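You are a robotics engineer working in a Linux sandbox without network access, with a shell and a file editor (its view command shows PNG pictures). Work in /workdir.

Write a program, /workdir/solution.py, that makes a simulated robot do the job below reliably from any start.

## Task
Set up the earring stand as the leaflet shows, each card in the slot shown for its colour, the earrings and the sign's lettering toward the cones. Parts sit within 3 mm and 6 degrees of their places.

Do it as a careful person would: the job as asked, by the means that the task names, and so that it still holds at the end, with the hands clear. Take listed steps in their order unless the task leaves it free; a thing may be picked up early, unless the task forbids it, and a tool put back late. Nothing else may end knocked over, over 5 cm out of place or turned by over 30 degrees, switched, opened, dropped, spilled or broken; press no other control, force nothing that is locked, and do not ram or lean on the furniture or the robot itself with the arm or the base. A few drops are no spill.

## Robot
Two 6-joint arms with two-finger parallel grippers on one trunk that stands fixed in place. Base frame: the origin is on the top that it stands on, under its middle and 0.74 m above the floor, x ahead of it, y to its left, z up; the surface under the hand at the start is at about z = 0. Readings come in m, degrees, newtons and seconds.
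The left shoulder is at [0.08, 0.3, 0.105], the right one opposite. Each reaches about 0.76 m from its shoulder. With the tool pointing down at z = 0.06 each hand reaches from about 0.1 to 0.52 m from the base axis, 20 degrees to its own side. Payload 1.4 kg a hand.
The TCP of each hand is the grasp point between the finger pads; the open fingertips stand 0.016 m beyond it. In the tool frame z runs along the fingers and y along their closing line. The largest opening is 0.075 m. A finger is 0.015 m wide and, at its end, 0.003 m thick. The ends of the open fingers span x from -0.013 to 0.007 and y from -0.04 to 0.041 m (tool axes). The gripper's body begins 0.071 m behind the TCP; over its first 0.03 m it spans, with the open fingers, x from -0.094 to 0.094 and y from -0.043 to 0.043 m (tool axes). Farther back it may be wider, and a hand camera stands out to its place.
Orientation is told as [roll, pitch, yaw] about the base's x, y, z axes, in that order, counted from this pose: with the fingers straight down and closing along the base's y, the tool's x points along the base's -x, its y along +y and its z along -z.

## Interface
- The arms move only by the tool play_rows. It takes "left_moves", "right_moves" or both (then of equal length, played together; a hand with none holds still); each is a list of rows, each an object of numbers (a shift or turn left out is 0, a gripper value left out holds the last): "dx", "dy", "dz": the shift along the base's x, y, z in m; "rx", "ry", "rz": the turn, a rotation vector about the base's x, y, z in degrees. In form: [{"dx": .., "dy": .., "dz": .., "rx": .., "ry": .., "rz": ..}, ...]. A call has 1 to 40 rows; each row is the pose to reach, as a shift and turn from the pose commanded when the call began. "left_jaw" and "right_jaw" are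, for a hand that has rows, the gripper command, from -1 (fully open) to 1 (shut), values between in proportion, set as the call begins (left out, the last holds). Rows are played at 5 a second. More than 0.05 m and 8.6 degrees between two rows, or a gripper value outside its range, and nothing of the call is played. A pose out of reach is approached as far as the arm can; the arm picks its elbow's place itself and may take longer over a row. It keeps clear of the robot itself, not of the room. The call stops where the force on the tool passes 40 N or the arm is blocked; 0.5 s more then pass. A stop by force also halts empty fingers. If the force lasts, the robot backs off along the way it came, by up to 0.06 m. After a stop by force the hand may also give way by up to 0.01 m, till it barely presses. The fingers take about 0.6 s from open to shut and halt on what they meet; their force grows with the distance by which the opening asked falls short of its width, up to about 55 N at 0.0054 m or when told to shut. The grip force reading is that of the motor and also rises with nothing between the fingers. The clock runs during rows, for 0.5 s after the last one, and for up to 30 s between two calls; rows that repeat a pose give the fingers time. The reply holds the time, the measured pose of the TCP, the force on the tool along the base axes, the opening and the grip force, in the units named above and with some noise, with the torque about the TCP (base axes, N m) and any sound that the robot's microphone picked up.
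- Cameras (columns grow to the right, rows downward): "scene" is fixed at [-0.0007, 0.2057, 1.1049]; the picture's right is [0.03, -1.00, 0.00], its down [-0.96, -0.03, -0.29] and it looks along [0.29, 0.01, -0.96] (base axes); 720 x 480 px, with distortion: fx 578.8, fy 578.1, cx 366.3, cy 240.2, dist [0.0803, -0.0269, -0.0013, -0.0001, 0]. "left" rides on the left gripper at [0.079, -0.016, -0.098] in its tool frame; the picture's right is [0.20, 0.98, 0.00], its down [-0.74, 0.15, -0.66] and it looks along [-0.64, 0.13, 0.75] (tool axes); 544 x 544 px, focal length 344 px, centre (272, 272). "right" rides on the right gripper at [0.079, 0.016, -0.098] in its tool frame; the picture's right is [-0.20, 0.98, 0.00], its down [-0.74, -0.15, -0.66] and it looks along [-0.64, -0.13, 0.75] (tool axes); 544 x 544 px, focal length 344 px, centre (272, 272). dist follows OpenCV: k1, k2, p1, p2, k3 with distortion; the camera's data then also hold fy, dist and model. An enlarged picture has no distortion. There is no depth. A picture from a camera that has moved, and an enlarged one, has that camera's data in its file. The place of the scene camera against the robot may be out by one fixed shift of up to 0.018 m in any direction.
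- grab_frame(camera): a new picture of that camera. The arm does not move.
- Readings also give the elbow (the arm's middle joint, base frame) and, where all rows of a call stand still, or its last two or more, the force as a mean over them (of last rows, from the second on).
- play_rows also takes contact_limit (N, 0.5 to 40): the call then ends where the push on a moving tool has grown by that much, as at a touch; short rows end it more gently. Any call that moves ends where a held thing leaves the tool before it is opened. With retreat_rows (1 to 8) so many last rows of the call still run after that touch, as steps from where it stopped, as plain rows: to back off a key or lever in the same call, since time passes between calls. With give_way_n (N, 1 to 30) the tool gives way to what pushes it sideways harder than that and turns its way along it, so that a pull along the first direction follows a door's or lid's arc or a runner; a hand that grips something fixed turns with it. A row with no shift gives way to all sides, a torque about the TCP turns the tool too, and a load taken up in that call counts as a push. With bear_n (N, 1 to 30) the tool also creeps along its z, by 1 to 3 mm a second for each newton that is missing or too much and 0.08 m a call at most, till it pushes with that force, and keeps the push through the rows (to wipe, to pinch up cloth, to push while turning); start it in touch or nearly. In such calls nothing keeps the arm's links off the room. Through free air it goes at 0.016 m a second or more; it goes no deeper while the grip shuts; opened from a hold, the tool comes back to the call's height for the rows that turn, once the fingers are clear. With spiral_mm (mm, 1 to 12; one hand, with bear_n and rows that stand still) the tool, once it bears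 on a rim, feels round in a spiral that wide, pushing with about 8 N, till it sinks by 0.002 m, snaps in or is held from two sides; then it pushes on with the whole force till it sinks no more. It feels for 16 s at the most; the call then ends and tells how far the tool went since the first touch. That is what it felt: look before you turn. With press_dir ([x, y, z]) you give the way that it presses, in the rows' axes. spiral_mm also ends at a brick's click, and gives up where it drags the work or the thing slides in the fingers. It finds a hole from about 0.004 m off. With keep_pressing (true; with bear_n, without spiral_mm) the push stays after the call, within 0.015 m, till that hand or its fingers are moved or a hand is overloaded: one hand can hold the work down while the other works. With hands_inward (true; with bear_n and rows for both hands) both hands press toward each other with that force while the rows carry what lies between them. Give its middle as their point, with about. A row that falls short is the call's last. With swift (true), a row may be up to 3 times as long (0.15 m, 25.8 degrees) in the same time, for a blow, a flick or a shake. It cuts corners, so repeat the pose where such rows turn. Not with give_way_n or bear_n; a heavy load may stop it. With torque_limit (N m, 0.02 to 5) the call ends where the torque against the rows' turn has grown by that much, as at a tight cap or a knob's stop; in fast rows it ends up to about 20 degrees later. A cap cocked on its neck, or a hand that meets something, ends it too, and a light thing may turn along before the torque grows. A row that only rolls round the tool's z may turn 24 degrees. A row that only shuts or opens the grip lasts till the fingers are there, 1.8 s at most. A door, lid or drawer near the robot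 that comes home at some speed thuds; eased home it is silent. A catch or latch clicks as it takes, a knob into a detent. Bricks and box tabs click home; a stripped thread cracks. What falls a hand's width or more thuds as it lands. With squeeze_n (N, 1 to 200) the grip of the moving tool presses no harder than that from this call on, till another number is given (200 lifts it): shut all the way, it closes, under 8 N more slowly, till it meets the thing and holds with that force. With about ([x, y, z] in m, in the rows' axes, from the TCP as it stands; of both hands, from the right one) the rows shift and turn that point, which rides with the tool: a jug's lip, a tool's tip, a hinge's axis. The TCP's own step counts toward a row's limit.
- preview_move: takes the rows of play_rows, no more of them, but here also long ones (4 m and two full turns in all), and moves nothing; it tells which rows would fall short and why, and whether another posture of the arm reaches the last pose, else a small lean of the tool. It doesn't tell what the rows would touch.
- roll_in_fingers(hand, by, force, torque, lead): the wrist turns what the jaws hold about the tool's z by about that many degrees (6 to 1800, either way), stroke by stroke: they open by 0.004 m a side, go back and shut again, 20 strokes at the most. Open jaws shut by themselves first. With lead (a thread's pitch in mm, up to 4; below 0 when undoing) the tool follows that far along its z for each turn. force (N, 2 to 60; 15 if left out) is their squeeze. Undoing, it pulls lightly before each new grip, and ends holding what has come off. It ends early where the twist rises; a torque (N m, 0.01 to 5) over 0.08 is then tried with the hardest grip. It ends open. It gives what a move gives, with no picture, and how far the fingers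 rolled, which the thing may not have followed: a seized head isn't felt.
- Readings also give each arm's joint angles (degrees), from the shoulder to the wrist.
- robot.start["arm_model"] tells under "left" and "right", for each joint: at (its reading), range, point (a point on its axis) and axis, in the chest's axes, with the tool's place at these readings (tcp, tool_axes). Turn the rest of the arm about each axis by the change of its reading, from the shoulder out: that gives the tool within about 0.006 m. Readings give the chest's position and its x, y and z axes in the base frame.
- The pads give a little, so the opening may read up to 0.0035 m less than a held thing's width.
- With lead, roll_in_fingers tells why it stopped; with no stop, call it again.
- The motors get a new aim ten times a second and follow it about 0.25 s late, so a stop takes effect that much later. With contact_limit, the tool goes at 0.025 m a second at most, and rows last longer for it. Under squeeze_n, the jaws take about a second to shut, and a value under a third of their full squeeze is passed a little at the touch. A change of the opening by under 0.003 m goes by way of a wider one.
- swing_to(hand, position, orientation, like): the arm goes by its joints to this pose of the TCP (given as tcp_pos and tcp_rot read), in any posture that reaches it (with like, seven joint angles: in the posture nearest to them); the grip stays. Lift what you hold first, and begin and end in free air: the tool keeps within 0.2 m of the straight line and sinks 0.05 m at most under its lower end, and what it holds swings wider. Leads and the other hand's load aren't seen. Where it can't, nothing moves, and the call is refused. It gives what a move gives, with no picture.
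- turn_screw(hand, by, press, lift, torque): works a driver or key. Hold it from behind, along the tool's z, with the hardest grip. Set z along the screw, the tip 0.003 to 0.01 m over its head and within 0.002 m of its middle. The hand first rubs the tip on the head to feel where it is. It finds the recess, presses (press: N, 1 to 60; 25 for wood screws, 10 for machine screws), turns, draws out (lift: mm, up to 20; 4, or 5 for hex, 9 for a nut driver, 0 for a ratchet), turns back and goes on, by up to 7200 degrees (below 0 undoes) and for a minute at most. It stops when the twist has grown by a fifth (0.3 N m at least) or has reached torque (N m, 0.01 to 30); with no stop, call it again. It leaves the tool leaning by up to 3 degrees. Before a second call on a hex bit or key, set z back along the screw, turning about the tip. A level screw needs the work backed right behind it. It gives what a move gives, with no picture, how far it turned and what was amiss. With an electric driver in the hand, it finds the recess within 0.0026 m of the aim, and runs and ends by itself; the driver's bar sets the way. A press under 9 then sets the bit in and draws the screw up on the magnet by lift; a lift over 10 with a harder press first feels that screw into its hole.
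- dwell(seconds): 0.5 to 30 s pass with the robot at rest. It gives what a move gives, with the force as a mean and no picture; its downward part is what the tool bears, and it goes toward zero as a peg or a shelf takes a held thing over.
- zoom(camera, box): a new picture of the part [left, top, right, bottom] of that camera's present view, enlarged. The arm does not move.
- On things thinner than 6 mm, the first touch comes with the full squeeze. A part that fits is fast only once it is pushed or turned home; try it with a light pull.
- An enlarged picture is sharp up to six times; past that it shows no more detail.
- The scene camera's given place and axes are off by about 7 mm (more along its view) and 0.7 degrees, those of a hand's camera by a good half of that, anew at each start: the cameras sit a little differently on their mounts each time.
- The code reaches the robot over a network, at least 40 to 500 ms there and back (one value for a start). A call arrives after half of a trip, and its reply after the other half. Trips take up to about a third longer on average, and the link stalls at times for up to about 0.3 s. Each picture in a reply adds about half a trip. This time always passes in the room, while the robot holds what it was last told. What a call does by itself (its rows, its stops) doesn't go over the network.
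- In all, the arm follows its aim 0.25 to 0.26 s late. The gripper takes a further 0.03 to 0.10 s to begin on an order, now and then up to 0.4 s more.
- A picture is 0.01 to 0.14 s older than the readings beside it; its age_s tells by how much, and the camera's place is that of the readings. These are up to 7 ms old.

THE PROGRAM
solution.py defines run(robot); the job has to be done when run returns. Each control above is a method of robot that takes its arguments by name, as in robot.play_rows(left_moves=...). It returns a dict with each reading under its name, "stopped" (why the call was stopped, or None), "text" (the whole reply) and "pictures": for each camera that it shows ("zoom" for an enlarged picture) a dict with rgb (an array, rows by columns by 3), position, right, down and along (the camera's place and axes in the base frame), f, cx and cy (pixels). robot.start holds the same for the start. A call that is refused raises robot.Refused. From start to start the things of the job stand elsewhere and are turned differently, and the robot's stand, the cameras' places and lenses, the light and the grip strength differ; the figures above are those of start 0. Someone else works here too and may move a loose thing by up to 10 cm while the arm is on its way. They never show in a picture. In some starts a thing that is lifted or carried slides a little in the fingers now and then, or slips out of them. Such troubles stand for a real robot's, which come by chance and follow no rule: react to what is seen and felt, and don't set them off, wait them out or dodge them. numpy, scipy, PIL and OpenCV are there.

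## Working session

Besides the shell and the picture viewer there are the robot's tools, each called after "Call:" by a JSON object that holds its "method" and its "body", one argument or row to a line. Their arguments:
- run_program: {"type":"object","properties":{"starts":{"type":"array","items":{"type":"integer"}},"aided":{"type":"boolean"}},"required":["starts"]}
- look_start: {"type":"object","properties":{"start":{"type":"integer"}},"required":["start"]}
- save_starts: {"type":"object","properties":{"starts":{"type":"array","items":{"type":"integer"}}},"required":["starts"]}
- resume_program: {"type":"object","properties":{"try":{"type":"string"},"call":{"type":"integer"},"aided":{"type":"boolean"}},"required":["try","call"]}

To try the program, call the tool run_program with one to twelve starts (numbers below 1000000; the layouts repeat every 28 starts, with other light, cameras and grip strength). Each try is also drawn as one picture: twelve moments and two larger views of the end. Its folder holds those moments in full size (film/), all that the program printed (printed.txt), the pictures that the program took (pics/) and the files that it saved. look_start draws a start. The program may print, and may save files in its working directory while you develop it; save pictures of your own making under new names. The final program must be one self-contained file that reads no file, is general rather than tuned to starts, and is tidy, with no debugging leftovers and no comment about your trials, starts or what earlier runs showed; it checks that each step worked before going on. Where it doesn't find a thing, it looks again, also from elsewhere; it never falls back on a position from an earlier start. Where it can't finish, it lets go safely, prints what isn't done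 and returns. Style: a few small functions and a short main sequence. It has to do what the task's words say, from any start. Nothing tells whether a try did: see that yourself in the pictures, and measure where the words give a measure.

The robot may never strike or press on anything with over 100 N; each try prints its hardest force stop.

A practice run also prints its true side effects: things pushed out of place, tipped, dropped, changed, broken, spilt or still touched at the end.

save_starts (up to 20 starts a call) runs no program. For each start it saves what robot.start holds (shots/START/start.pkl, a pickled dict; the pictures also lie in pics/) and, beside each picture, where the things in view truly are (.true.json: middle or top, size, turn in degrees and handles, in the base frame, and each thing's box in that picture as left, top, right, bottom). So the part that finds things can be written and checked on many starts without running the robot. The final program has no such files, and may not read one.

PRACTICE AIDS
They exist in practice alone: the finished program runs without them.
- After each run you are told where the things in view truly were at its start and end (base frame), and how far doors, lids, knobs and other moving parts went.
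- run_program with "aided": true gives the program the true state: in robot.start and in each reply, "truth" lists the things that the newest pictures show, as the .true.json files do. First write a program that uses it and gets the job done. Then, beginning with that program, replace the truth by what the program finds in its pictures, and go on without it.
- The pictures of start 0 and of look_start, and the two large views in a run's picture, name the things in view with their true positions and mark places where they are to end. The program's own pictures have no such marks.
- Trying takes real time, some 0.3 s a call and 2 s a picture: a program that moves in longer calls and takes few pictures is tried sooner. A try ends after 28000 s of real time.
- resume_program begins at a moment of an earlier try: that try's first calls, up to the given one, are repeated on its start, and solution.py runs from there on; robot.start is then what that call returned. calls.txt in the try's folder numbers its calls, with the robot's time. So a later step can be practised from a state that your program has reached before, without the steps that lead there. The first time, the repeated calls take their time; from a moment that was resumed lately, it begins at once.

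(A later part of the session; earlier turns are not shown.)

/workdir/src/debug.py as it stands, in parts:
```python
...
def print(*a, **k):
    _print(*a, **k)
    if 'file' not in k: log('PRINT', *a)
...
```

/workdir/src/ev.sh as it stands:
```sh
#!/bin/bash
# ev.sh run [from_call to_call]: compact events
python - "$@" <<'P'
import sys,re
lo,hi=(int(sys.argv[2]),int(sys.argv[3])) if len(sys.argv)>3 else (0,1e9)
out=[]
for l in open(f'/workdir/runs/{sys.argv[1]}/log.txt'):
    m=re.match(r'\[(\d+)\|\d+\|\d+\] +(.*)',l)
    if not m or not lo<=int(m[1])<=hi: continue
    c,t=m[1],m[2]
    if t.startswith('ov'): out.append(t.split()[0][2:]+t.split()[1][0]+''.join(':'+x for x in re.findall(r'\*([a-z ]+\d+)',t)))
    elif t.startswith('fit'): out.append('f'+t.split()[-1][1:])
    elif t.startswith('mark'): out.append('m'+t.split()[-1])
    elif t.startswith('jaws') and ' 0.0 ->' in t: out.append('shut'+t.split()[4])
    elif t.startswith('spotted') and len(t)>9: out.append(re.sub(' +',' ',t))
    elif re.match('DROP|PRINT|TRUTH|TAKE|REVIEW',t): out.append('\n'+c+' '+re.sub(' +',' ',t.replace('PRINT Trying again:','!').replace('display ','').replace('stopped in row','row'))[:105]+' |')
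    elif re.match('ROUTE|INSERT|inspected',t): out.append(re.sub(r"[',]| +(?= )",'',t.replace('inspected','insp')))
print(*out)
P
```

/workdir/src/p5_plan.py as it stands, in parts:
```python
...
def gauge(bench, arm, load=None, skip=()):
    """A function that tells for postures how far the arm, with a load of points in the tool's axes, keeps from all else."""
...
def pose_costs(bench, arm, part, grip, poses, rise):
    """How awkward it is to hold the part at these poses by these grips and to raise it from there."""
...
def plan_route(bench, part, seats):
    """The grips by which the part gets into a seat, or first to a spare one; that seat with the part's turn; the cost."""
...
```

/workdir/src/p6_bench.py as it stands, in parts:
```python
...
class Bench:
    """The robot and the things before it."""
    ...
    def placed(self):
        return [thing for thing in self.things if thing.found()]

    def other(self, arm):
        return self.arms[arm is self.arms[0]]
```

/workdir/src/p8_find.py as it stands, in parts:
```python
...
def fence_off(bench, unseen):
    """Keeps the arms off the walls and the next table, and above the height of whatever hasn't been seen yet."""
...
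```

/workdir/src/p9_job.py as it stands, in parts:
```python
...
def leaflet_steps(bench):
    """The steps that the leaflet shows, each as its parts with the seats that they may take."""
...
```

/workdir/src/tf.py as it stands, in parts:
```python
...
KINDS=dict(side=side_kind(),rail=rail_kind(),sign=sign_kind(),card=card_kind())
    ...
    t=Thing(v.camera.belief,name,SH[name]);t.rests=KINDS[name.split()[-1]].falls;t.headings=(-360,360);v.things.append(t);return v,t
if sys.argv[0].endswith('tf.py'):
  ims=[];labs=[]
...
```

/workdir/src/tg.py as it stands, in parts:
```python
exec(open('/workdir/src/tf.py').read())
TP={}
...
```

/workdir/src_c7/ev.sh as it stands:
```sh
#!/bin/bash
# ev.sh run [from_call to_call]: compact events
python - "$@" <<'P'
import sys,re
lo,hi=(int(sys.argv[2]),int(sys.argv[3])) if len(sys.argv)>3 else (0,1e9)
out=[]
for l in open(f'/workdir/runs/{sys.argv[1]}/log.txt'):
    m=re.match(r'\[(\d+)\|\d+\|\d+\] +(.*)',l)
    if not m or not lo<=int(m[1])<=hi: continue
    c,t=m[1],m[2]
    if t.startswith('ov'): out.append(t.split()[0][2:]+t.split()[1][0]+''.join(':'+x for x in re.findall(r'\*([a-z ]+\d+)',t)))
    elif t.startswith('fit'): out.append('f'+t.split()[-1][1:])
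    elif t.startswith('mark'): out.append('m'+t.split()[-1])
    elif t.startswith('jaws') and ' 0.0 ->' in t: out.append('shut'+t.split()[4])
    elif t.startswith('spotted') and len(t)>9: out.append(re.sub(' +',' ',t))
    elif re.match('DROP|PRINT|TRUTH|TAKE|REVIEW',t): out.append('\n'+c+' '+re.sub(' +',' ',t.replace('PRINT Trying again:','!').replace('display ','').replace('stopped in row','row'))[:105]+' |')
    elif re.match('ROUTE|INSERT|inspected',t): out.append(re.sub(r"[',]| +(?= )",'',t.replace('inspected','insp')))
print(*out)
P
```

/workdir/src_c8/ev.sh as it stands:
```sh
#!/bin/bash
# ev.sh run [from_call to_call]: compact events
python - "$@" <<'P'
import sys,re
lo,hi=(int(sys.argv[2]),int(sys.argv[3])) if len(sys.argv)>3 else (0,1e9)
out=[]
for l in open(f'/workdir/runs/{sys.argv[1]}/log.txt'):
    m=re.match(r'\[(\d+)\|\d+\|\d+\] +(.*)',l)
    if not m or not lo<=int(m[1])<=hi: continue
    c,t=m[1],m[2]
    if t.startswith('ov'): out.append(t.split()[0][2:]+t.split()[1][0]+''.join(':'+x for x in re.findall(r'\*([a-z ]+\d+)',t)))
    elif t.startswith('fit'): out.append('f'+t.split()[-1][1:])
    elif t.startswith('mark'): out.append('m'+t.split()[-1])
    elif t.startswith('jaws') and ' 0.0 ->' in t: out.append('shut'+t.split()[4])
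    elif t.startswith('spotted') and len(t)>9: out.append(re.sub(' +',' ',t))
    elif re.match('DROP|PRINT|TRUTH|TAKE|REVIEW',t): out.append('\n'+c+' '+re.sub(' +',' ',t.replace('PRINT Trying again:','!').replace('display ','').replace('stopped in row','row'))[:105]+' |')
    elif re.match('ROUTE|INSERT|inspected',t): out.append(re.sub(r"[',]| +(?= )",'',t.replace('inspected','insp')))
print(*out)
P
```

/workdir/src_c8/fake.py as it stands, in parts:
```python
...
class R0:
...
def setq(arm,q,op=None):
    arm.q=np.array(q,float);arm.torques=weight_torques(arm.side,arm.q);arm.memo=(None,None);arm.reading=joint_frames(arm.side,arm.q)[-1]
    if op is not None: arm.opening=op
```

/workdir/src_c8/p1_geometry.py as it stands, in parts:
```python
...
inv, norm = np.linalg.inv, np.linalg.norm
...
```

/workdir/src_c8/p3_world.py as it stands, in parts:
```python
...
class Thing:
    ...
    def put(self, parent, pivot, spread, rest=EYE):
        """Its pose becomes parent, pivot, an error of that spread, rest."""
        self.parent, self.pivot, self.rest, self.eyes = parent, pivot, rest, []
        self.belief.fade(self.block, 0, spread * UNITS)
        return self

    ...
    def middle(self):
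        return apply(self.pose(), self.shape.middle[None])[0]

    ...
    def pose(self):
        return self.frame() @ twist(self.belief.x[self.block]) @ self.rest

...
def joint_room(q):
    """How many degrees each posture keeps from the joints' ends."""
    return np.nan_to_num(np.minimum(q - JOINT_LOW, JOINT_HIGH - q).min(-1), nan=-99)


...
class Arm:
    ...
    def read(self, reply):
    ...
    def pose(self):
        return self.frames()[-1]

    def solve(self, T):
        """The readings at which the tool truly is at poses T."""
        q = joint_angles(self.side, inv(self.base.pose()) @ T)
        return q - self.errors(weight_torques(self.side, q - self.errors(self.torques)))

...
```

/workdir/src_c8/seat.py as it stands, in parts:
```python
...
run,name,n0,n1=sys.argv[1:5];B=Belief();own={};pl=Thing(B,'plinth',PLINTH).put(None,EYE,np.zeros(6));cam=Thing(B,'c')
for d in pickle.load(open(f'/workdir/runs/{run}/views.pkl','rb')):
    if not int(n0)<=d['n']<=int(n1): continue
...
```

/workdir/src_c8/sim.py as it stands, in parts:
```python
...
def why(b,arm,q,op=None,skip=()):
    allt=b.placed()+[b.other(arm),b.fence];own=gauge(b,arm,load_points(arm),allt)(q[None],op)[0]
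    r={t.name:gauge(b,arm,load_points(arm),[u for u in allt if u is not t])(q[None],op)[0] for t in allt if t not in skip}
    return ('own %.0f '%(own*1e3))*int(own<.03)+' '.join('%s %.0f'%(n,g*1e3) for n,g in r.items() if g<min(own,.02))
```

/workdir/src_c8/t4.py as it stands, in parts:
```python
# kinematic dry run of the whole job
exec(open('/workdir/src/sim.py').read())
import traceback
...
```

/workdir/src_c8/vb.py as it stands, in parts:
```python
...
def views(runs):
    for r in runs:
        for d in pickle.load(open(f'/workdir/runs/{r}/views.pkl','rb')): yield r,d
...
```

View /workdir/v/a.png

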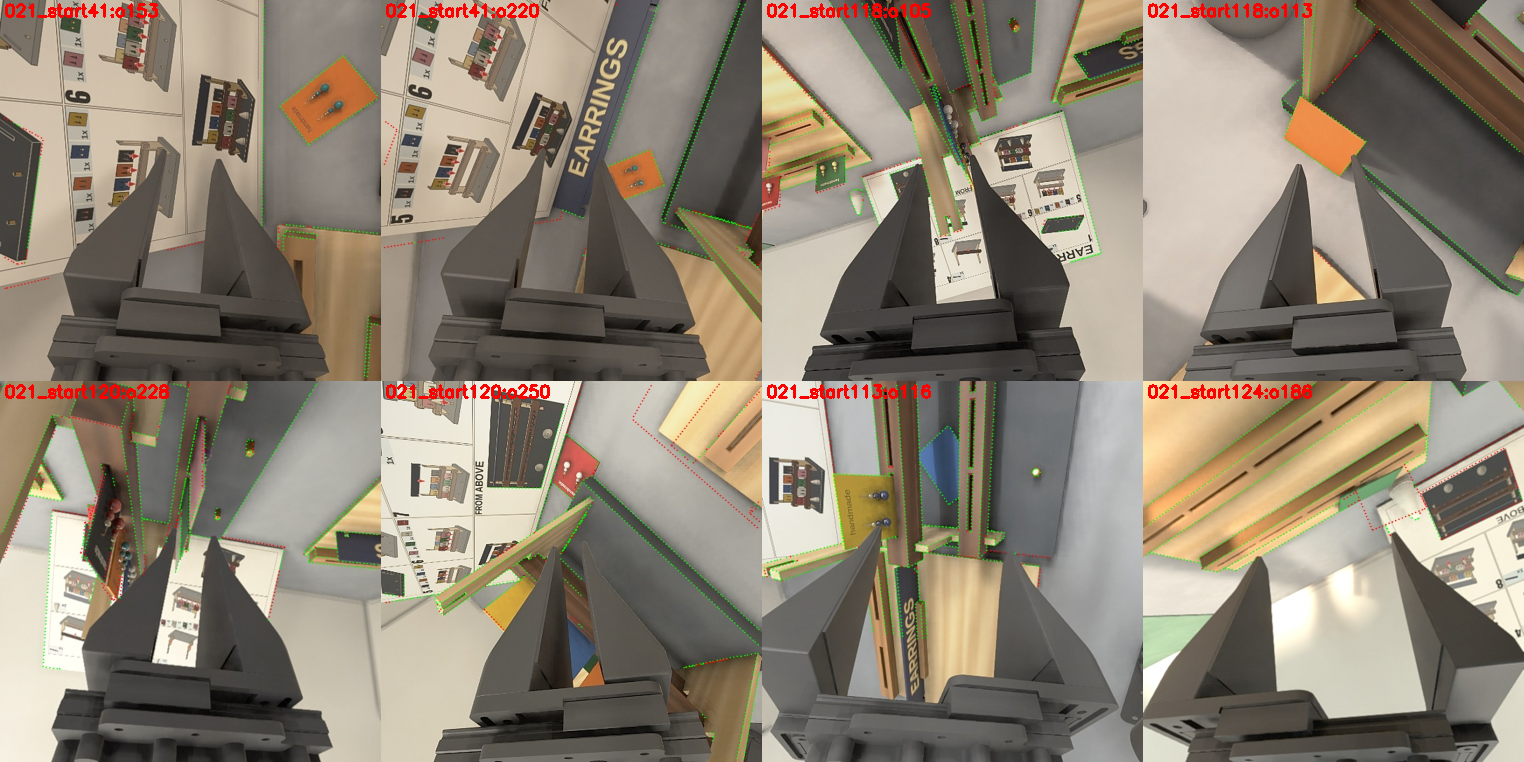

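```bash
cd /workdir/src; cat > th.py <<'E'
# dry run from a logged state: th.py run:view:part ...
exec(open('/workdir/src/tf.py').read().replace("endswith('tf.py')","endswith('no')"));exec(open('/workdir/src/sim.py').read().split('\n',1)[1])
from collections import Counter
for _n in ("side","rail","card","sign"): globals()[_n+"_kind"]=(lambda k:lambda:k)(KINDS[_n])
def state(arg):
    run,n,name=arg.replace('+',' ').split(':');d={d['n']:d for d in pickle.load(open(f'/workdir/runs/{run}/views.pkl','rb'))}[int(n)]
    b=Bench(R0(0));steps=leaflet_steps(b);part=None
    for t in b.things: t.pivot=None
    for n,P,par in d['things']:
        t=next((t for t in b.things if t.name==n and t.pivot is None),None)
        if t and par not in('left','right'):
            t.put(None,P,np.zeros(6))
            if n==name and not par: part=t
    fence_off(b,0);part.rests=part.kind.falls
    for a in b.arms: setq(a,[0,-70,150,20,0,0],0)
    free=lambda se:all(norm(t.pose()[:3,3]-(b.plinth.pose()@se.pose)[:3,3])>.01 for t in b.placed() if t.kind)
    return b,part,next([x for x in se if free(x)] for st in steps for p,se in st if p is part and any(map(free,se)))
def blockers(b,part):
    g=part.kind.grips;out=[]
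    for a in b.arms:
        q=a.solve(part.pose()@g.pose);k=np.flatnonzero(joint_room(q)>2)
        if not len(k): continue
        gaps=gauge(b,a,skip=(part,b.other(a)))(q[k],g.width[k]+.008);n=np.isfinite(pose_costs(b,a,part,g,part.pose(),part.kind.rise)).sum()
        out.append('%s reach %d ok %d best: %s'%(a.name[0],len(k),n,' / '.join('w%.0f %s'%(g.width[k[i]]*1e3,why(b,a,q[k[i]],g.width[k[i]]+.008,(part,))) for i in np.argsort(-gaps)[:2])))
    return '\n   '.join(out)
if sys.argv[0].endswith('th.py'):
  for arg in sys.argv[1:]:
    b,part,seats=state(arg);r=plan_route(b,part,seats)
    print(arg,part.middle()*1e3,'up',part.pose()[2,:3],r[0] and [(x.arm.name[0],x.grip.width) for x in r[0]],'\n  ',blockers(b,part),flush=True)
E
export OMP_NUM_THREADS=1; python th.py 021_start41:153:orange+card 021_start41:220:sign 021_start118:113:orange+card > /tmp/a.out 2>&1 & python th.py 021_start120:250:red+card 021_start113:116:blue+card; wait; cat /tmp/a.out
```

```text
021_start120:250:red+card [511.85 151.07   2.59] up [ 0.    1.   -0.03] None 
   l reach 141 ok 0 best: w64 plinth 6 leaflet -5 side -8 yellow card 15 fence -1 / w64 plinth 7 leaflet -0 side -8 yellow card 14 fence 5
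   r reach 82 ok 0 best: w48 plinth -0 card board 0 leaflet -3 side 8 fence -25 / w48 plinth -10 card board -0 leaflet -4 side -6 fence -25
021_start113:116:blue+card [317.46 101.62  26.4 ] up [ 0.01  0.98 -0.21] None 
   l reach 92 ok 0 best: w64 plinth 0 side -12 rail -15 yellow card -10 orange card 1 black card 15 / w48 plinth -5 side -14 rail -15 yellow card -14 fence 17
   r reach 129 ok 0 best: w48 plinth -11 side 16 rail -13 yellow card -9 orange card -3 black card 4 fence 8 / w64 plinth -6 rail -12 orange card 4 fence -8
021_start41:153:orange+card [431.3  297.61   4.74] up [-0.   -1.    0.02] None 
   l reach 87 ok 0 best: w48 plinth 12 side 18 rail 8 blue card 18 fence -1 / w48 plinth 3 side 19 rail -1 yellow card 18 blue card 15 fence -0
   r reach 87 ok 0 best: w48 plinth -14 side 20 rail -24 yellow card 7 blue card -19 black card -31 fence -33 / w48 plinth -14 rail -34 yellow card 18 blue card -28 black card -16 fence -32
021_start41:220:sign [503.71 265.08   2.27] up [ 0.   -1.    0.01] None 
   l reach 341 ok 0 best: w48 leaflet -9 fence 2 / w48 leaflet -9 fence 2
   r reach 179 ok 0 best: w48 card board -4 leaflet -12 fence -2 / w48 card board -6 leaflet -15 fence -34
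021_start118:113:orange+card [155.02 -51.53  19.14] up [-0.82  0.57 -0.01] None 
   l reach 68 ok 0 best: w64 plinth -5 rail -1 black card -5 fence 16 / w64 plinth 1 rail -0 black card -6
   r reach 119 ok 0 best: w64 plinth 3 card board 18 fence -1 / w64 plinth 2 rail 19 fence 18
```

```bash
cd /workdir/src; f(){ ./ev.sh 021_start$1 $2 $3 | sed -E 's/ x \[[^]]*\]//; s/yaw [-0-9]+ up/up/g; s/ \[[0-9.-]+, [0-9.]+\] \|/ |/' | cut -c1-330; }; echo 124; f 124 400 570; echo 134; f 134 60 244 | grep -v TRUTH
```

```text
124
146r:gree94 INSERT green card 
401 DROP green card at [ 463.6 -102.6 147.8] 27 93 | shut0.2 
403 ! test drop | 147s:plin84 
407 TRUTH green card [0.439, -0.062, 0.016] 170.0 92 | 148s f.92 spotted green card [445.5 -50.2 23. ] up -0.05 149l:gree100:leaf97 ROUTE pink card [right] 1.0 
411 TAKE pink card right at [ 0. 0. 62.] z [-0.3 0. -1. ] | 150r:pink94 shut0.9 151r:pink99 INSERT pink card 152r:pink100 153s:plin87 154r:pink97 155s:plin87 156r:pink100 157r:pink99 ROUTE green card None inf 
431 PRINT DRAG green card [445.5 -50.2 23.1] up -0.04 | shut0.1 158r:gree86 
436 PRINT DRAGGED to [ 430. -108.1 23.1] | 
436 ! no way to its place was found for the green card | 
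440 TRUTH green card [0.44, -0.098, 0.016] 165.0 94 | 159s:plin83 160r:gree70 insp green card True [415.7 -69.6 44.4] up 0.99 ROUTE green card [right] 11.9 
443 TAKE green card right at [16. 0. 62.] z [-0.5 0. -0.9] | 161r:gree2 
446 ! the green card isn't where it was | 162s:plin86 163r:gree75 insp green card True [411.8 -66.4 36.9] up 1.00 ROUTE green card [left] 3.2 
453 TAKE green card left at [ 0. 0. 62.] z [ 0.5 0. -0.9] | 164l:gree25 shut0.0 165l:gree3 
463 ! the green card isn't in the hand | 166s:plin81 167l 168l 169l 170l 171r 172r 173r 174r 175s 176r:gree54 177r:gree75 insp green card True [419.9 -69. 38.7] up 0.99 ROUTE green card [right] 22.0 
494 TAKE green card right at [ 0. 0. 62.] z [-0.3 0. -1. ] | 178r:gree4 
497 ! the green card isn't where it was | 179s:plin79 180r:gree4 insp green card False [419.9 -69. 38.7] up 0.99 181r:gree29 insp green card False [411.8 -66.4 36.9] up 1.00 182r:gree75 insp green card True [415.1 -69.3 37.7] up 0.99 ROUTE green card [left right left] 27.4 
508 TAKE green card left at [22. 0. 57.] z [ 0.7 0. -0.7] | 183l:gree14 
512 ! the green card isn't where it was | 184s:plin82 185r:gree15 insp green card False [415.1 -69.3 37.7] up 0.99 186r:gree15 insp green card False [411.8 -66.4 36.9] up 1.00 187r:gree24 insp green card False [419.9 -69. 38.7] up 0.99 188r:gree62 189r:gree5 insp green card False [409.2 -71.1 34.5] up 0.98 190s f.97 spotted gree
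530 TAKE green card right at [ 0. 15.2 11.3] z [-0. -0.9 0.5] | 192r:gree82 193r:gree93 
539 ! the right arm was stopped: row 1 (right hand): the held thing left the tool; the commanded pose is now  | 
543 TRUTH green card [0.443, -0.097, 0.015] 165.0 98 | 194s:plin83 195r:gree79 insp green card True [440.5 -77.7 15.7] up -0.07 
546 PRINT SKIPPED green card | ROUTE sign [left] 6.9 
547 TAKE sign left at [100. 0. 40.] z [ 0.5 0. -0.9] | 196l:sign96 shut3.1 197l:sign95 INSERT sign 198l:sign91 199s 200l:sign76 201s 202l:sign82
134
25r 26s 27r:card99 28s:card69 29s:yell93:blue99:oran100:blac100:red 99:whit100:gree93:pink82 30l:side97:side94:sign99 f.98 f.13 f.83 f.10 31s f.96 f.86 spotted rail [318.1 375.4 20.9] up 1.00 rail [193.7 326. 10.7] up 1.00 32l:rail98 33l:rail95 34s f.85 f.51 spotted cone [ 142.8 -448.6 25.7] up 1.00 35r:cone87 36s f.90 spotted c
91 TAKE side left at [ 0. -54. 26.] z [ 0. 0.3 -1. ] | 38l:side95 shut5.3 39l:side94 INSERT side 40l:side95 41s:plin85 42l:side91 43s:plin77 44l:side91 45l:side97 ROUTE side [left right] 7.4 
118 TAKE side left at [ 0. -6. 52.] z [ 0. 0.7 -0.7] | 46l:side98 shut5.5 47l:side98 
126 DROP side at [411.6 314. 145.8] 18 108 | shut5.4 
128 ! test drop | 48s:plin93 
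148 TAKE side left at [ 0. 48. 130.] z [ 0. 0.9 -0.5] | 
149 ! no free way was found | 56s:plin93 57l:side98 insp side True [352.9 326. 70.3] up 0.40 ROUTE side [left right] 20.1 
156 TAKE side left at [ 0. 48. 152.] z [ 0. 0.9 -0.5] | 58l:side93 59l:side88 shut6.0 
167 TAKE side right at [ 0. 52. 55.] z [-0. -0.9 -0.5] | 61r:side92 shut5.7 INSERT side 
187 ! the right arm was stopped: out of reach | 
194 ! the right arm was stopped: out of reach | 69r:side93 
197 ! Trouble('the right arm was stopped: out of reach') | ROUTE side [right left right] 14.5 
197 ! no free way was found | 70r:side95 71s:plin88 ROUTE side [right left right] 14.6 
204 TAKE side left at [ 0. -38. 24.] z [-0. -0. 1.] | 72l:side83 shut5.4 
214 TAKE side right at [ 0. 30. 78.] z [ 0. 0.3 -1. ] | 73r:side89 
221 ! the hand didn't get to the side | 74l:side51 75s:plin89 ROUTE side [left right] 12.2 
228 TAKE side right at [ 0. 48. 130.] z [-0. -0.3 -1. ] | 76r:side38 
231 ! the side isn't where it was | 77l:side16 78s:plin89 
237 PRINT SKIPPED side | 
242 PRINT Giving up: structure | 
244 PRINT Not done: side, rail, rail, cone, cone, sign, yellow card, blue card, orange card, black card, red  |
```

```bash
cd /workdir; ls; ls src; wc -c src/p*.py
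```

```text
dev
pics
runs
shots
solution.py
src
src_c5
src_c6
src_c7
src_c8
start0
v
at.sh
build.sh
cb.py
cone.py
cr.py
debug.py
dims.py
drops.py
ed.py
ev.sh
fake.py
fr.py
hb.py
hb.sh
hv.py
ins.sh
lastov.sh
leaf.py
lf.py
lg.sh
lr.py
overlay.py
p1_geometry.py
p2_kit.py
p3_world.py
p4_vision.py
p5_plan.py
p6_bench.py
p7_act.py
p8_find.py
p9_job.py
seat.py
sim.py
st.py
sv.py
t1.py
t2.py
t3.py
t4.py
t5.py
td.py
tf.py
tg.py
th.py
truth.py
vb.py
views.pkl
vo.py
vw.py
why.py
why2.py
x5.py
x6.py
xcommon.py
xs.py
  7000 src/p1_geometry.py
  2979 src/p2_kit.py
 11070 src/p3_world.py
 26054 src/p4_vision.py
 19991 src/p5_plan.py
  7297 src/p6_bench.py
  5983 src/p7_act.py
 14238 src/p8_find.py
 18053 src/p9_job.py
112665 total
```

```bash
cd /workdir/src; cat p9_job.py
```

```text
# ---------------------------------------------------------------- handling a part

FINGERTIPS = np.array([[0, 0, 0.016], [-0.02, 0, -0.01]])


def best_opening(bench, arm, q, width):
    """The opening around a part that leaves the fingers most room."""
    openings = np.minimum(width + np.array([0.005, 0.008, 0.012, 0.018, 0.026]), FULL_OPENING)
    gaps = gauge(bench, arm, skip=[arm.load])(np.tile(q, (len(openings), 1)), openings)
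    return openings[np.argmax(np.minimum(gaps, (openings - width) / 2) + 0.05 * openings)]


def expect(bench, view, thing, *others):
    """Corrects the belief by a picture, which must not show that the first of these things has gone."""
    least = 0.45 * (not thing.trusted) if thing.parent else 0.1 if thing.trusted else GOOD_MATCH
    if observe(bench, view, thing, *others).get(thing, 1) < least:
        raise Trouble(f"the {thing.name} isn't where it was")


def holds(arm, width):
    """Whether the opening fits a part of that width; a card is too thin for it to tell."""
    return 0.6 * width - 0.0015 < arm.opening < 1.1 * width + 0.003


def check_load(bench, arm):
    """Learns from a picture how the load lies in the fingers, and makes sure that it is still there."""
    part = arm.load
    match = observe(bench, hand_view(bench, arm), part) if holds(arm, arm.width) else None
    if match is None or match.get(part, 1) < 0.25 and arm.opening < 0.0005:
        lose_load(arm)
        raise Trouble(f"the {part.name} isn't in the hand")
    return match


def take(bench, part, arm, grip):
    """Closes the hand on the part, wherever that is."""
    def goal():
        return part.pose() @ grip.pose

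    set_jaws(bench, arm, best_opening(bench, arm, arm.solve(goal()), grip.width))
    lookout = arm.solve(goal() @ shift(y=-0.028 * arm.side, z=-0.055))
    if joint_room(lookout) > 2 and gauge(bench, arm)(lookout[None])[0] > 0.012:
        travel(bench, arm, lookout)
    else:
        travel(bench, arm, arm.solve(goal()), short=0.06)
    expect(bench, hand_view(bench, arm), part)
    travel(bench, arm, arm.solve(goal()))
    if not part.parent:
        expect(bench, hand_view(bench, arm), part)
    if settle(bench, arm, goal(), FINGERTIPS, 0.0012, 3) > 0.005:
        raise Trouble(f"the hand didn't get to the {part.name}")
    if shallow(part, grip):
        glide(bench, arm, goal() @ shift(z=0.007), touching=True)
    off = change(EYE, inv(arm.pose()) @ goal()) * [1, 0, 1, 0, 1, 0]
    part.trusted, part.slots = False, [part.pose()] * bool(part.parent and part.parent not in bench.arms)
    set_jaws(bench, arm, 0, squeeze_n=40)
    if not holds(arm, grip.width):
        raise Trouble(f"the hand missed the {part.name}")
    part.put(arm, twist(off), (1, 0.4, 1, 0.7, 1.5, 0.7), inv(grip.pose))
    arm.load, arm.width = part, grip.width


def let_go(bench, arm):
    opening = best_opening(bench, arm, arm.q, max(arm.opening, arm.width))
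    arm.load = None
    set_jaws(bench, arm, opening)
    step_back(bench, arm)


def pick_up(bench, part, step):
    park(bench, bench.other(step.arm), goal=step.arm.solve(part.pose() @ step.grip.pose))
    take(bench, part, step.arm, step.grip)
    glide(bench, step.arm, shift(z=part.kind.rise + MM) @ step.arm.pose())
    check_load(bench, step.arm)


def drag(bench, part):
    """Sets a shut hand on a part that can't be gripped where it lies, and draws it toward open ground."""
    cost, arm, pose, move = min((plan_drag(bench, part, arm) for arm in bench.arms), key=lambda plan: plan[0])
    if cost == np.inf:
        raise NoWay(f"the {part.name} can't be reached")
    park(bench, bench.other(arm), goal=arm.solve(pose))
    set_jaws(bench, arm, 0)
    touch = inv(part.pose()) @ pose
    travel(bench, arm, arm.solve(shift(z=0.008) @ pose))
    expect(bench, hand_view(bench, arm), part)
    pressed = shift(z=-0.012) @ part.pose() @ touch
    drive(bench, arm, arm.solve(np.array(line(arm.pose(), pressed, 0.004) + line(pressed, shift(*move) @ pressed, 0.004))), touching=True)
    glide(bench, arm, shift(z=0.015) @ arm.pose(), touching=True)
    part.last, part.pivot = part.middle() + move, None


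def display(bench, arm, facing):
    """Holds the load above the table so that the scene camera looks at it from this direction."""
    q, view = random_postures(60000), View(bench.overview, bench.camera, [], [])
    poses = arm.base.pose() @ joint_frames(arm.side, q)[-1] @ inv(arm.pose()) @ arm.load.pose() @ shift(*arm.load.shape.middle)
    local = inv(view.camera.pose()) @ poses
    costs = 5 * (local[:, :3, :3] @ facing * local[:, :3, 3]).sum(1) / norm(local[:, :3, 3], axis=1)
    costs += norm((q - arm.q) * JOINT_REACH, axis=1) + 3 * poses[:, 2, 3]
    costs += 9 * ~(view.inside(view.project(local[:, :3, 3]), 60) & in_reach(poses[:, :3, 3]))
    k = np.argsort(costs)[:1500]
    k = k[np.argsort(-gauge(bench, arm, load_points(arm))(q[k]).clip(None, 0.03), kind="stable")[:40]]
    for i in k:
        points = apply(poses[i], arm.load.shape.grid - arm.load.shape.middle)
        costs[i] += 6 * sum(behind(view.eye(), *spheres, points).mean() for spheres in (arm.spheres(q[i]), bench.other(arm).spheres()))
    travel(bench, arm, q[k[costs[k].argmin()]])


def turn_right(bench, part):
    """Shows a part that had fallen to the cameras till its marks tell which way round it is."""
    arm, marks = part.parent, part.kind.marks
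    view, scores = hand_view(bench, arm), np.zeros(len(marks.flips))
    for count in range(7):
        observe(bench, view, part)
        scores += [mark_score(view, marks, part.pose() @ flip) for flip in marks.flips]
        flip = marks.flips[np.argmax(scores + 0.02 * rng.random(len(scores)))]
        if scores.max() > max(np.sort(scores)[-2] + 0.15, 0.32):
            part.rest, part.fallen = part.rest @ flip, False
            return
        facing, radius = flip[:3, :3] @ marks.facing, 0.02 + norm(part.shape.high - part.shape.low) / 2
        if count % 3 == 2:
            view = look_at(bench, apply(part.pose(), part.shape.corners), 0.12 + radius, 2 * part.pose()[:3, :3] @ facing)
        else:
            park(bench, bench.other(arm))
            display(bench, arm, facing)
            view = scene_view(bench, part.middle(), radius)
    raise Trouble(f"it can't be told which way round the {part.name} is")


def hand_over(bench, part, step):
    giver = part.parent
    park(bench, step.arm, goal=step.meeting)
    travel(bench, giver, step.meeting)
    part.doubt((0.7, 0.1, 0.7, 0.2, 1, 0.2))
    take(bench, part, step.arm, step.grip)
    let_go(bench, giver)


def occupant(bench, seat):
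    return next((part for part in bench.parts if part.seat is seat), None)


def seat_pose(bench, part, seat):
    """Where the part belongs, given how its supports truly stand."""
    pose, supports = bench.plinth.pose() @ seat.pose, [occupant(bench, support) for support in seat.supports]
    if not supports or None in supports:
        return pose
    mates = apply(pose, part.kind.mates)
    moves = np.array([apply(thing.pose() @ inv(thing.frame() @ thing.rest), mate[None])[0] - mate for thing, mate in zip(supports, mates)])
    across = mates[1] - mates[0]
    return changed(pose, np.r_[moves.mean(0), np.cross(across, moves[1] - moves[0]) / (across @ across)])


def tipping(mates, degrees):
    """Raises the second of two mating points about the first."""
    axis = np.cross(mates[-1] - mates[0], [0, 0, 1])
    return changed(shift(*mates[0]), np.r_[0, 0, 0, axis / (norm(axis) + 1e-9) * degrees * RAD]) @ shift(*-mates[0])


def insert(bench, part, seat, turn):
    """Rubs the held part into its seat in small circles; a long tab goes in corner first."""
    arm, kind = part.parent, part.kind
    mates = apply(inv(arm.pose()) @ part.pose(), kind.mates)

    def tool(height, aside=(0, 0), tip=0, inward=0):
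        lean = shift(*inward * (corners[-1] - corners[0])) @ tipping(corners, tip)
        return shift(z=height) @ seat_pose(bench, part, seat) @ shift(*aside) @ lean @ turn @ inv(part.pose()) @ arm.pose()

    def heights():
        return off_by(part.pose(), seat_pose(bench, part, seat) @ turn, kind.mates)[:, 2]

    def look(*doubtful):
        if check_load(bench, arm).get(bench.plinth, 0) > 0.8:
            observe(bench, scene_view(bench, part.middle(), 0.17), *doubtful)
        else:
            expect(bench, scene_view(bench, part.middle(), 0.17), bench.plinth, *doubtful)

    def rub(rim, radius, tip):
        t = np.linspace(0, 1, 24 if radius > 2 else 10 if radius > 1 else 5)
        angles = np.arange(len(t)) + rng.random() * 7
        circle = np.c_[np.cos(angles), np.sin(angles) * (1 - 0.13 * tip)] * np.interp(t, [0, 0.15, 0.55, 0.8, 1], [0, 1, 1, 0.3, 0])[:, None]
        poses = [tool(max(rim - np.interp(u, [0, 0.15, 0.6, 1], [-1, 2, 6, 8]) * MM, -0.004), radius * MM * aside,
                      tip * np.interp(u, [0.7, 0.9], [1, 0]), tip / 100 * np.interp(u, [0.5, 0.7, 0.9, 1], [1, -1, -1, 0]))
                 for u, aside in zip(t, circle)]
        drive(bench, arm, arm.solve(np.array(poses)), touching=True)
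        return heights().mean() < rim - 0.0045

    part.slots.append(seat_pose(bench, part, seat))
    corners = kind.mates[np.argsort(norm(mates, axis=1))]
    if joint_room(arm.solve(tool(kind.rise, tip=kind.tip))) < 3:
        corners = corners[::-1]
    park(bench, bench.other(arm), goal=arm.solve(tool(kind.rise)))
    travel(bench, arm, arm.solve(tool(kind.rise)), short=0.025)
    part.doubt((0.7, 0.1, 0.7, 0.2, 1, 0.2))
    look()
    travel(bench, arm, arm.solve(tool(kind.rise, tip=kind.tip, inward=kind.tip / 100)))
    rim = kind.depth
    for attempt in range(8):
        if attempt % 2 == 0:
            look(*[part] * bool(attempt))
        settle(bench, arm, tool(rim + 0.004, tip=kind.tip, inward=kind.tip / 100), mates, 0.001, 2)
        sinking = rub(rim, kind.rub[attempt % len(kind.rub)], kind.tip)
        while sinking and heights().max() > 0.001:
            sinking = rub(heights().mean(), 1, 0)
        part.doubt((0.7, 0.1, 0.7, 0.2, 1, 0.2))
        if heights().max() < 0.0025 + 0.0004 * attempt:
            check_load(bench, arm)
            if heights().max() < 0.004 + 0.0004 * attempt:
                return
        rim = kind.depth if kind.tip else min(kind.depth, heights().max() + 0.002)
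        glide(bench, arm, shift(z=rim + 0.004 - heights().mean()) @ arm.pose(), touching=True)
    raise Trouble(f"the {part.name} didn't go in")


def confirm_seat(bench, part, view):
    """Makes sure that the part sits in its seat: by this view, or else by up to three views from close by."""
    unlike = []
    for count in range(4):
        match = observe(bench, close_view(bench, part, unlike) if count else view, part).get(part, 0)
        off = off_by(part.pose(), seat_pose(bench, part, part.seat), part.kind.mates)
        if match > 0.75 - 0.04 * count and norm(off, axis=1).max() < 0.003:
            return
        if count < 3:
            part.put(bench.plinth, part.seat.pose, part.kind.play)
    part.seat = None
    raise Trouble(f"the {part.name} doesn't sit in its place")


def set_down(bench, part, seat, turn):
    arm = part.parent
    insert(bench, part, seat, turn)
    part.put(bench.plinth, seat.pose, part.kind.play)
    part.seat, bench.plinth.trusted = seat, False
    let_go(bench, arm)
    confirm_seat(bench, part, hand_view(bench, arm))


# ---------------------------------------------------------------- the job

def relocate(bench, thing):
    """Makes sure of a thing's place. If it has gone, tries the slots that it was near, and then looks all around."""
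    fallen = thing.kind and (thing.parent or not thing.found())
    if thing.found():
        thing.last = thing.middle()
        thing.trusted = inspect(bench, thing) and (fallen or norm(thing.middle() - thing.last) < 0.005)
        if thing.trusted:
            return
        thing.slots += [thing.pose()] * bool(fallen)
    for pose in thing.slots:
        if norm(thing.put(bench.table, pose, (2, 2, 2, 4, 2, 2)).middle() - thing.last) < 0.06 and inspect(bench, thing):
            return
    thing.pivot = None
    if fallen:
        thing.rests, thing.fallen = thing.kind.falls, bool(thing.kind.marks)
    search(bench, [thing], thing.last, 0.1, 0.17 + 0.4 * norm(thing.shape.high - thing.shape.low))


def recover(bench, part):
    """Brings the hands and the belief back into a known state after trouble."""
    for arm in bench.arms:
        if arm.load and arm.load.parent is arm:
            with suppress(Trouble):
                check_load(bench, arm)
        if not arm.load or arm.load.parent is not arm:
            let_go(bench, arm)
    for arm in sorted(bench.arms, key=lambda arm: bool(arm.load)):
        park(bench, arm)
    for base in (bench.plinth, bench.card_board, bench.part_board):
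        if base in (bench.plinth, part.parent) and observe(bench, scene_view(bench, base.middle(), 0.25), base).get(base, 0) < 0.75:
            relocate(bench, base)
    if len(part.failures) == 3 and not any(arm.load for arm in bench.arms):
        calibrate(bench)
    if part.parent not in bench.arms:
        relocate(bench, part)


def choose(bench, options):
    """The part that is in a hand, or else one that is easy to mount, with its open seats and its route."""
    held = [option for option in options if option[0].parent in bench.arms]
    plans = []
    for part, seats in held or sorted(options, key=lambda option: len(option[0].failures)):
        plans.append((part, seats, *(plan_route(bench, part, seats) if part.found() else (None, None, np.inf))))
        if plans[-1][-1] < (5 if len(options) < 3 else 25):
            break
    return min(plans, key=lambda plan: plan[-1])[:-1]


def mount(bench, part, seats, route, ending):
    """Takes the part along its route and into a seat, or to a spare place where it can be gripped better."""
    step = route[0] if route else None
    try:
        if route and part.parent not in bench.arms:
            pick_up(bench, part, step)
        if part.fallen and part.parent in bench.arms:
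            return turn_right(bench, part)
        if not route and part.found() and not part.parent:
            drag(bench, part)
        if not route:
            raise Trouble(f"no way to its place was found for the {part.name}")
        for step in route[1:]:
            hand_over(bench, part, step)
        set_down(bench, part, *ending)
    except FAULTS as trouble:
        print("Trying again:", trouble)
        part.failures += [(step.arm, step.grip.pose)] if step else []
        return recover(bench, part)
    if not any(part.seat is seat for seat in seats):
        lay(part, part.pose(), FLAT.spread).seat = None


def leaflet_steps(bench):
    """The steps that the leaflet shows, each as its parts with the seats that they may take."""
    sides = [Seat(shift(x * MM, 0.0225, 0.022)) for x in SIDE_X]
    pegs = [Seat(shift(x * MM, -0.066, 0.022)) for x in PEG_X]
    lower, upper = Seat(shift(0, -0.0155, 0.047), sides), Seat(shift(0, 0.0325, 0.097), sides)
    rows = (upper, ("yellow", "blue", "orange", "black")), (lower, ("red", "white", "green", "pink"))
    return [[(side, sides) for side in bench.sides],
            *[[(rail, [seat]) for rail in bench.rails] for seat in (lower, upper)],
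            *[[(bench.cards[colour], [Seat(rail.pose @ shift(x * MM, 0, 0.014), [rail, rail])]) for colour, x in zip(colours, CARD_X)]
              for rail, colours in rows],
            [(bench.sign, [Seat(shift(0, 0.0705, 0.1795), sides)])],
            [(cone, pegs) for cone in bench.cones]]


def open_options(bench, step):
    options = [(part, [seat for seat in seats if not occupant(bench, seat)]) for part, seats in step if not part.seat]
    return [option for option in options if option[1]]


def carry_out(bench, step):
    patience = len(step) + 16
    while open_options(bench, step):
        if patience <= 0:
            raise Trouble("a step couldn't be finished")
        try:
            patience -= 1
            mount(bench, *choose(bench, open_options(bench, step)))
        except FAULTS as trouble:
            print("Trying again:", trouble)
            patience -= 8 * isinstance(trouble, NotFound)


def review(bench):
    """Looks over the finished stand. Tells whether every part still sits in its place."""
    view = plain_view(bench, bench.plinth, 0.24)
    match = observe(bench, view)
    for part in [part for part in bench.parts if match.get(part, 1) < 0.5]:
        try:
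            confirm_seat(bench, part, view)
        except Trouble as trouble:
            print("Checking again:", trouble)
            if not part.seat:
                relocate(bench, part)
    return all(part.seat for part in bench.parts)


def put_aside(bench, arm):
    """Lowers the load onto a free place and lets it go."""
    q, load = random_postures(60000), load_points(arm)
    points = apply(arm.base.pose() @ joint_frames(arm.side, q)[-1], load[::len(load) // 20 + 1])
    k = np.argsort(points[..., 2].mean(1) + 9 * ((points[..., 2].min(1) < 0.02) | ~in_reach(points).all(1)))[:2000]
    clearance = gauge(bench, arm, load)
    travel(bench, arm, q[k[np.argmax(clearance(q[k]) > 0.015)]])
    for _ in range(3):
        glide(bench, arm, shift(z=0.002 - clearance(arm.q[None])[0]) @ arm.pose(), touching=True)
    lay(arm.load, arm.load.pose(), FLAT.spread)
    let_go(bench, arm)


def clear_hands(bench):
    for arm in bench.arms:
        with suppress(*FAULTS):
            if arm.load:
                put_aside(bench, arm)
            park(bench, arm)


def run(robot):
    bench = Bench(robot)
    steps = leaflet_steps(bench)
    try:
        survey(bench)
        for _ in range(3):
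            for step in steps:
                carry_out(bench, step)
            if review(bench):
                break
    except FAULTS as trouble:
        print("Giving up:", trouble)
    clear_hands(bench)
    missing = [part.name for part in bench.parts if not part.seat]
    print("Not done: " + ", ".join(missing) if missing else "The stand is set up.")
```

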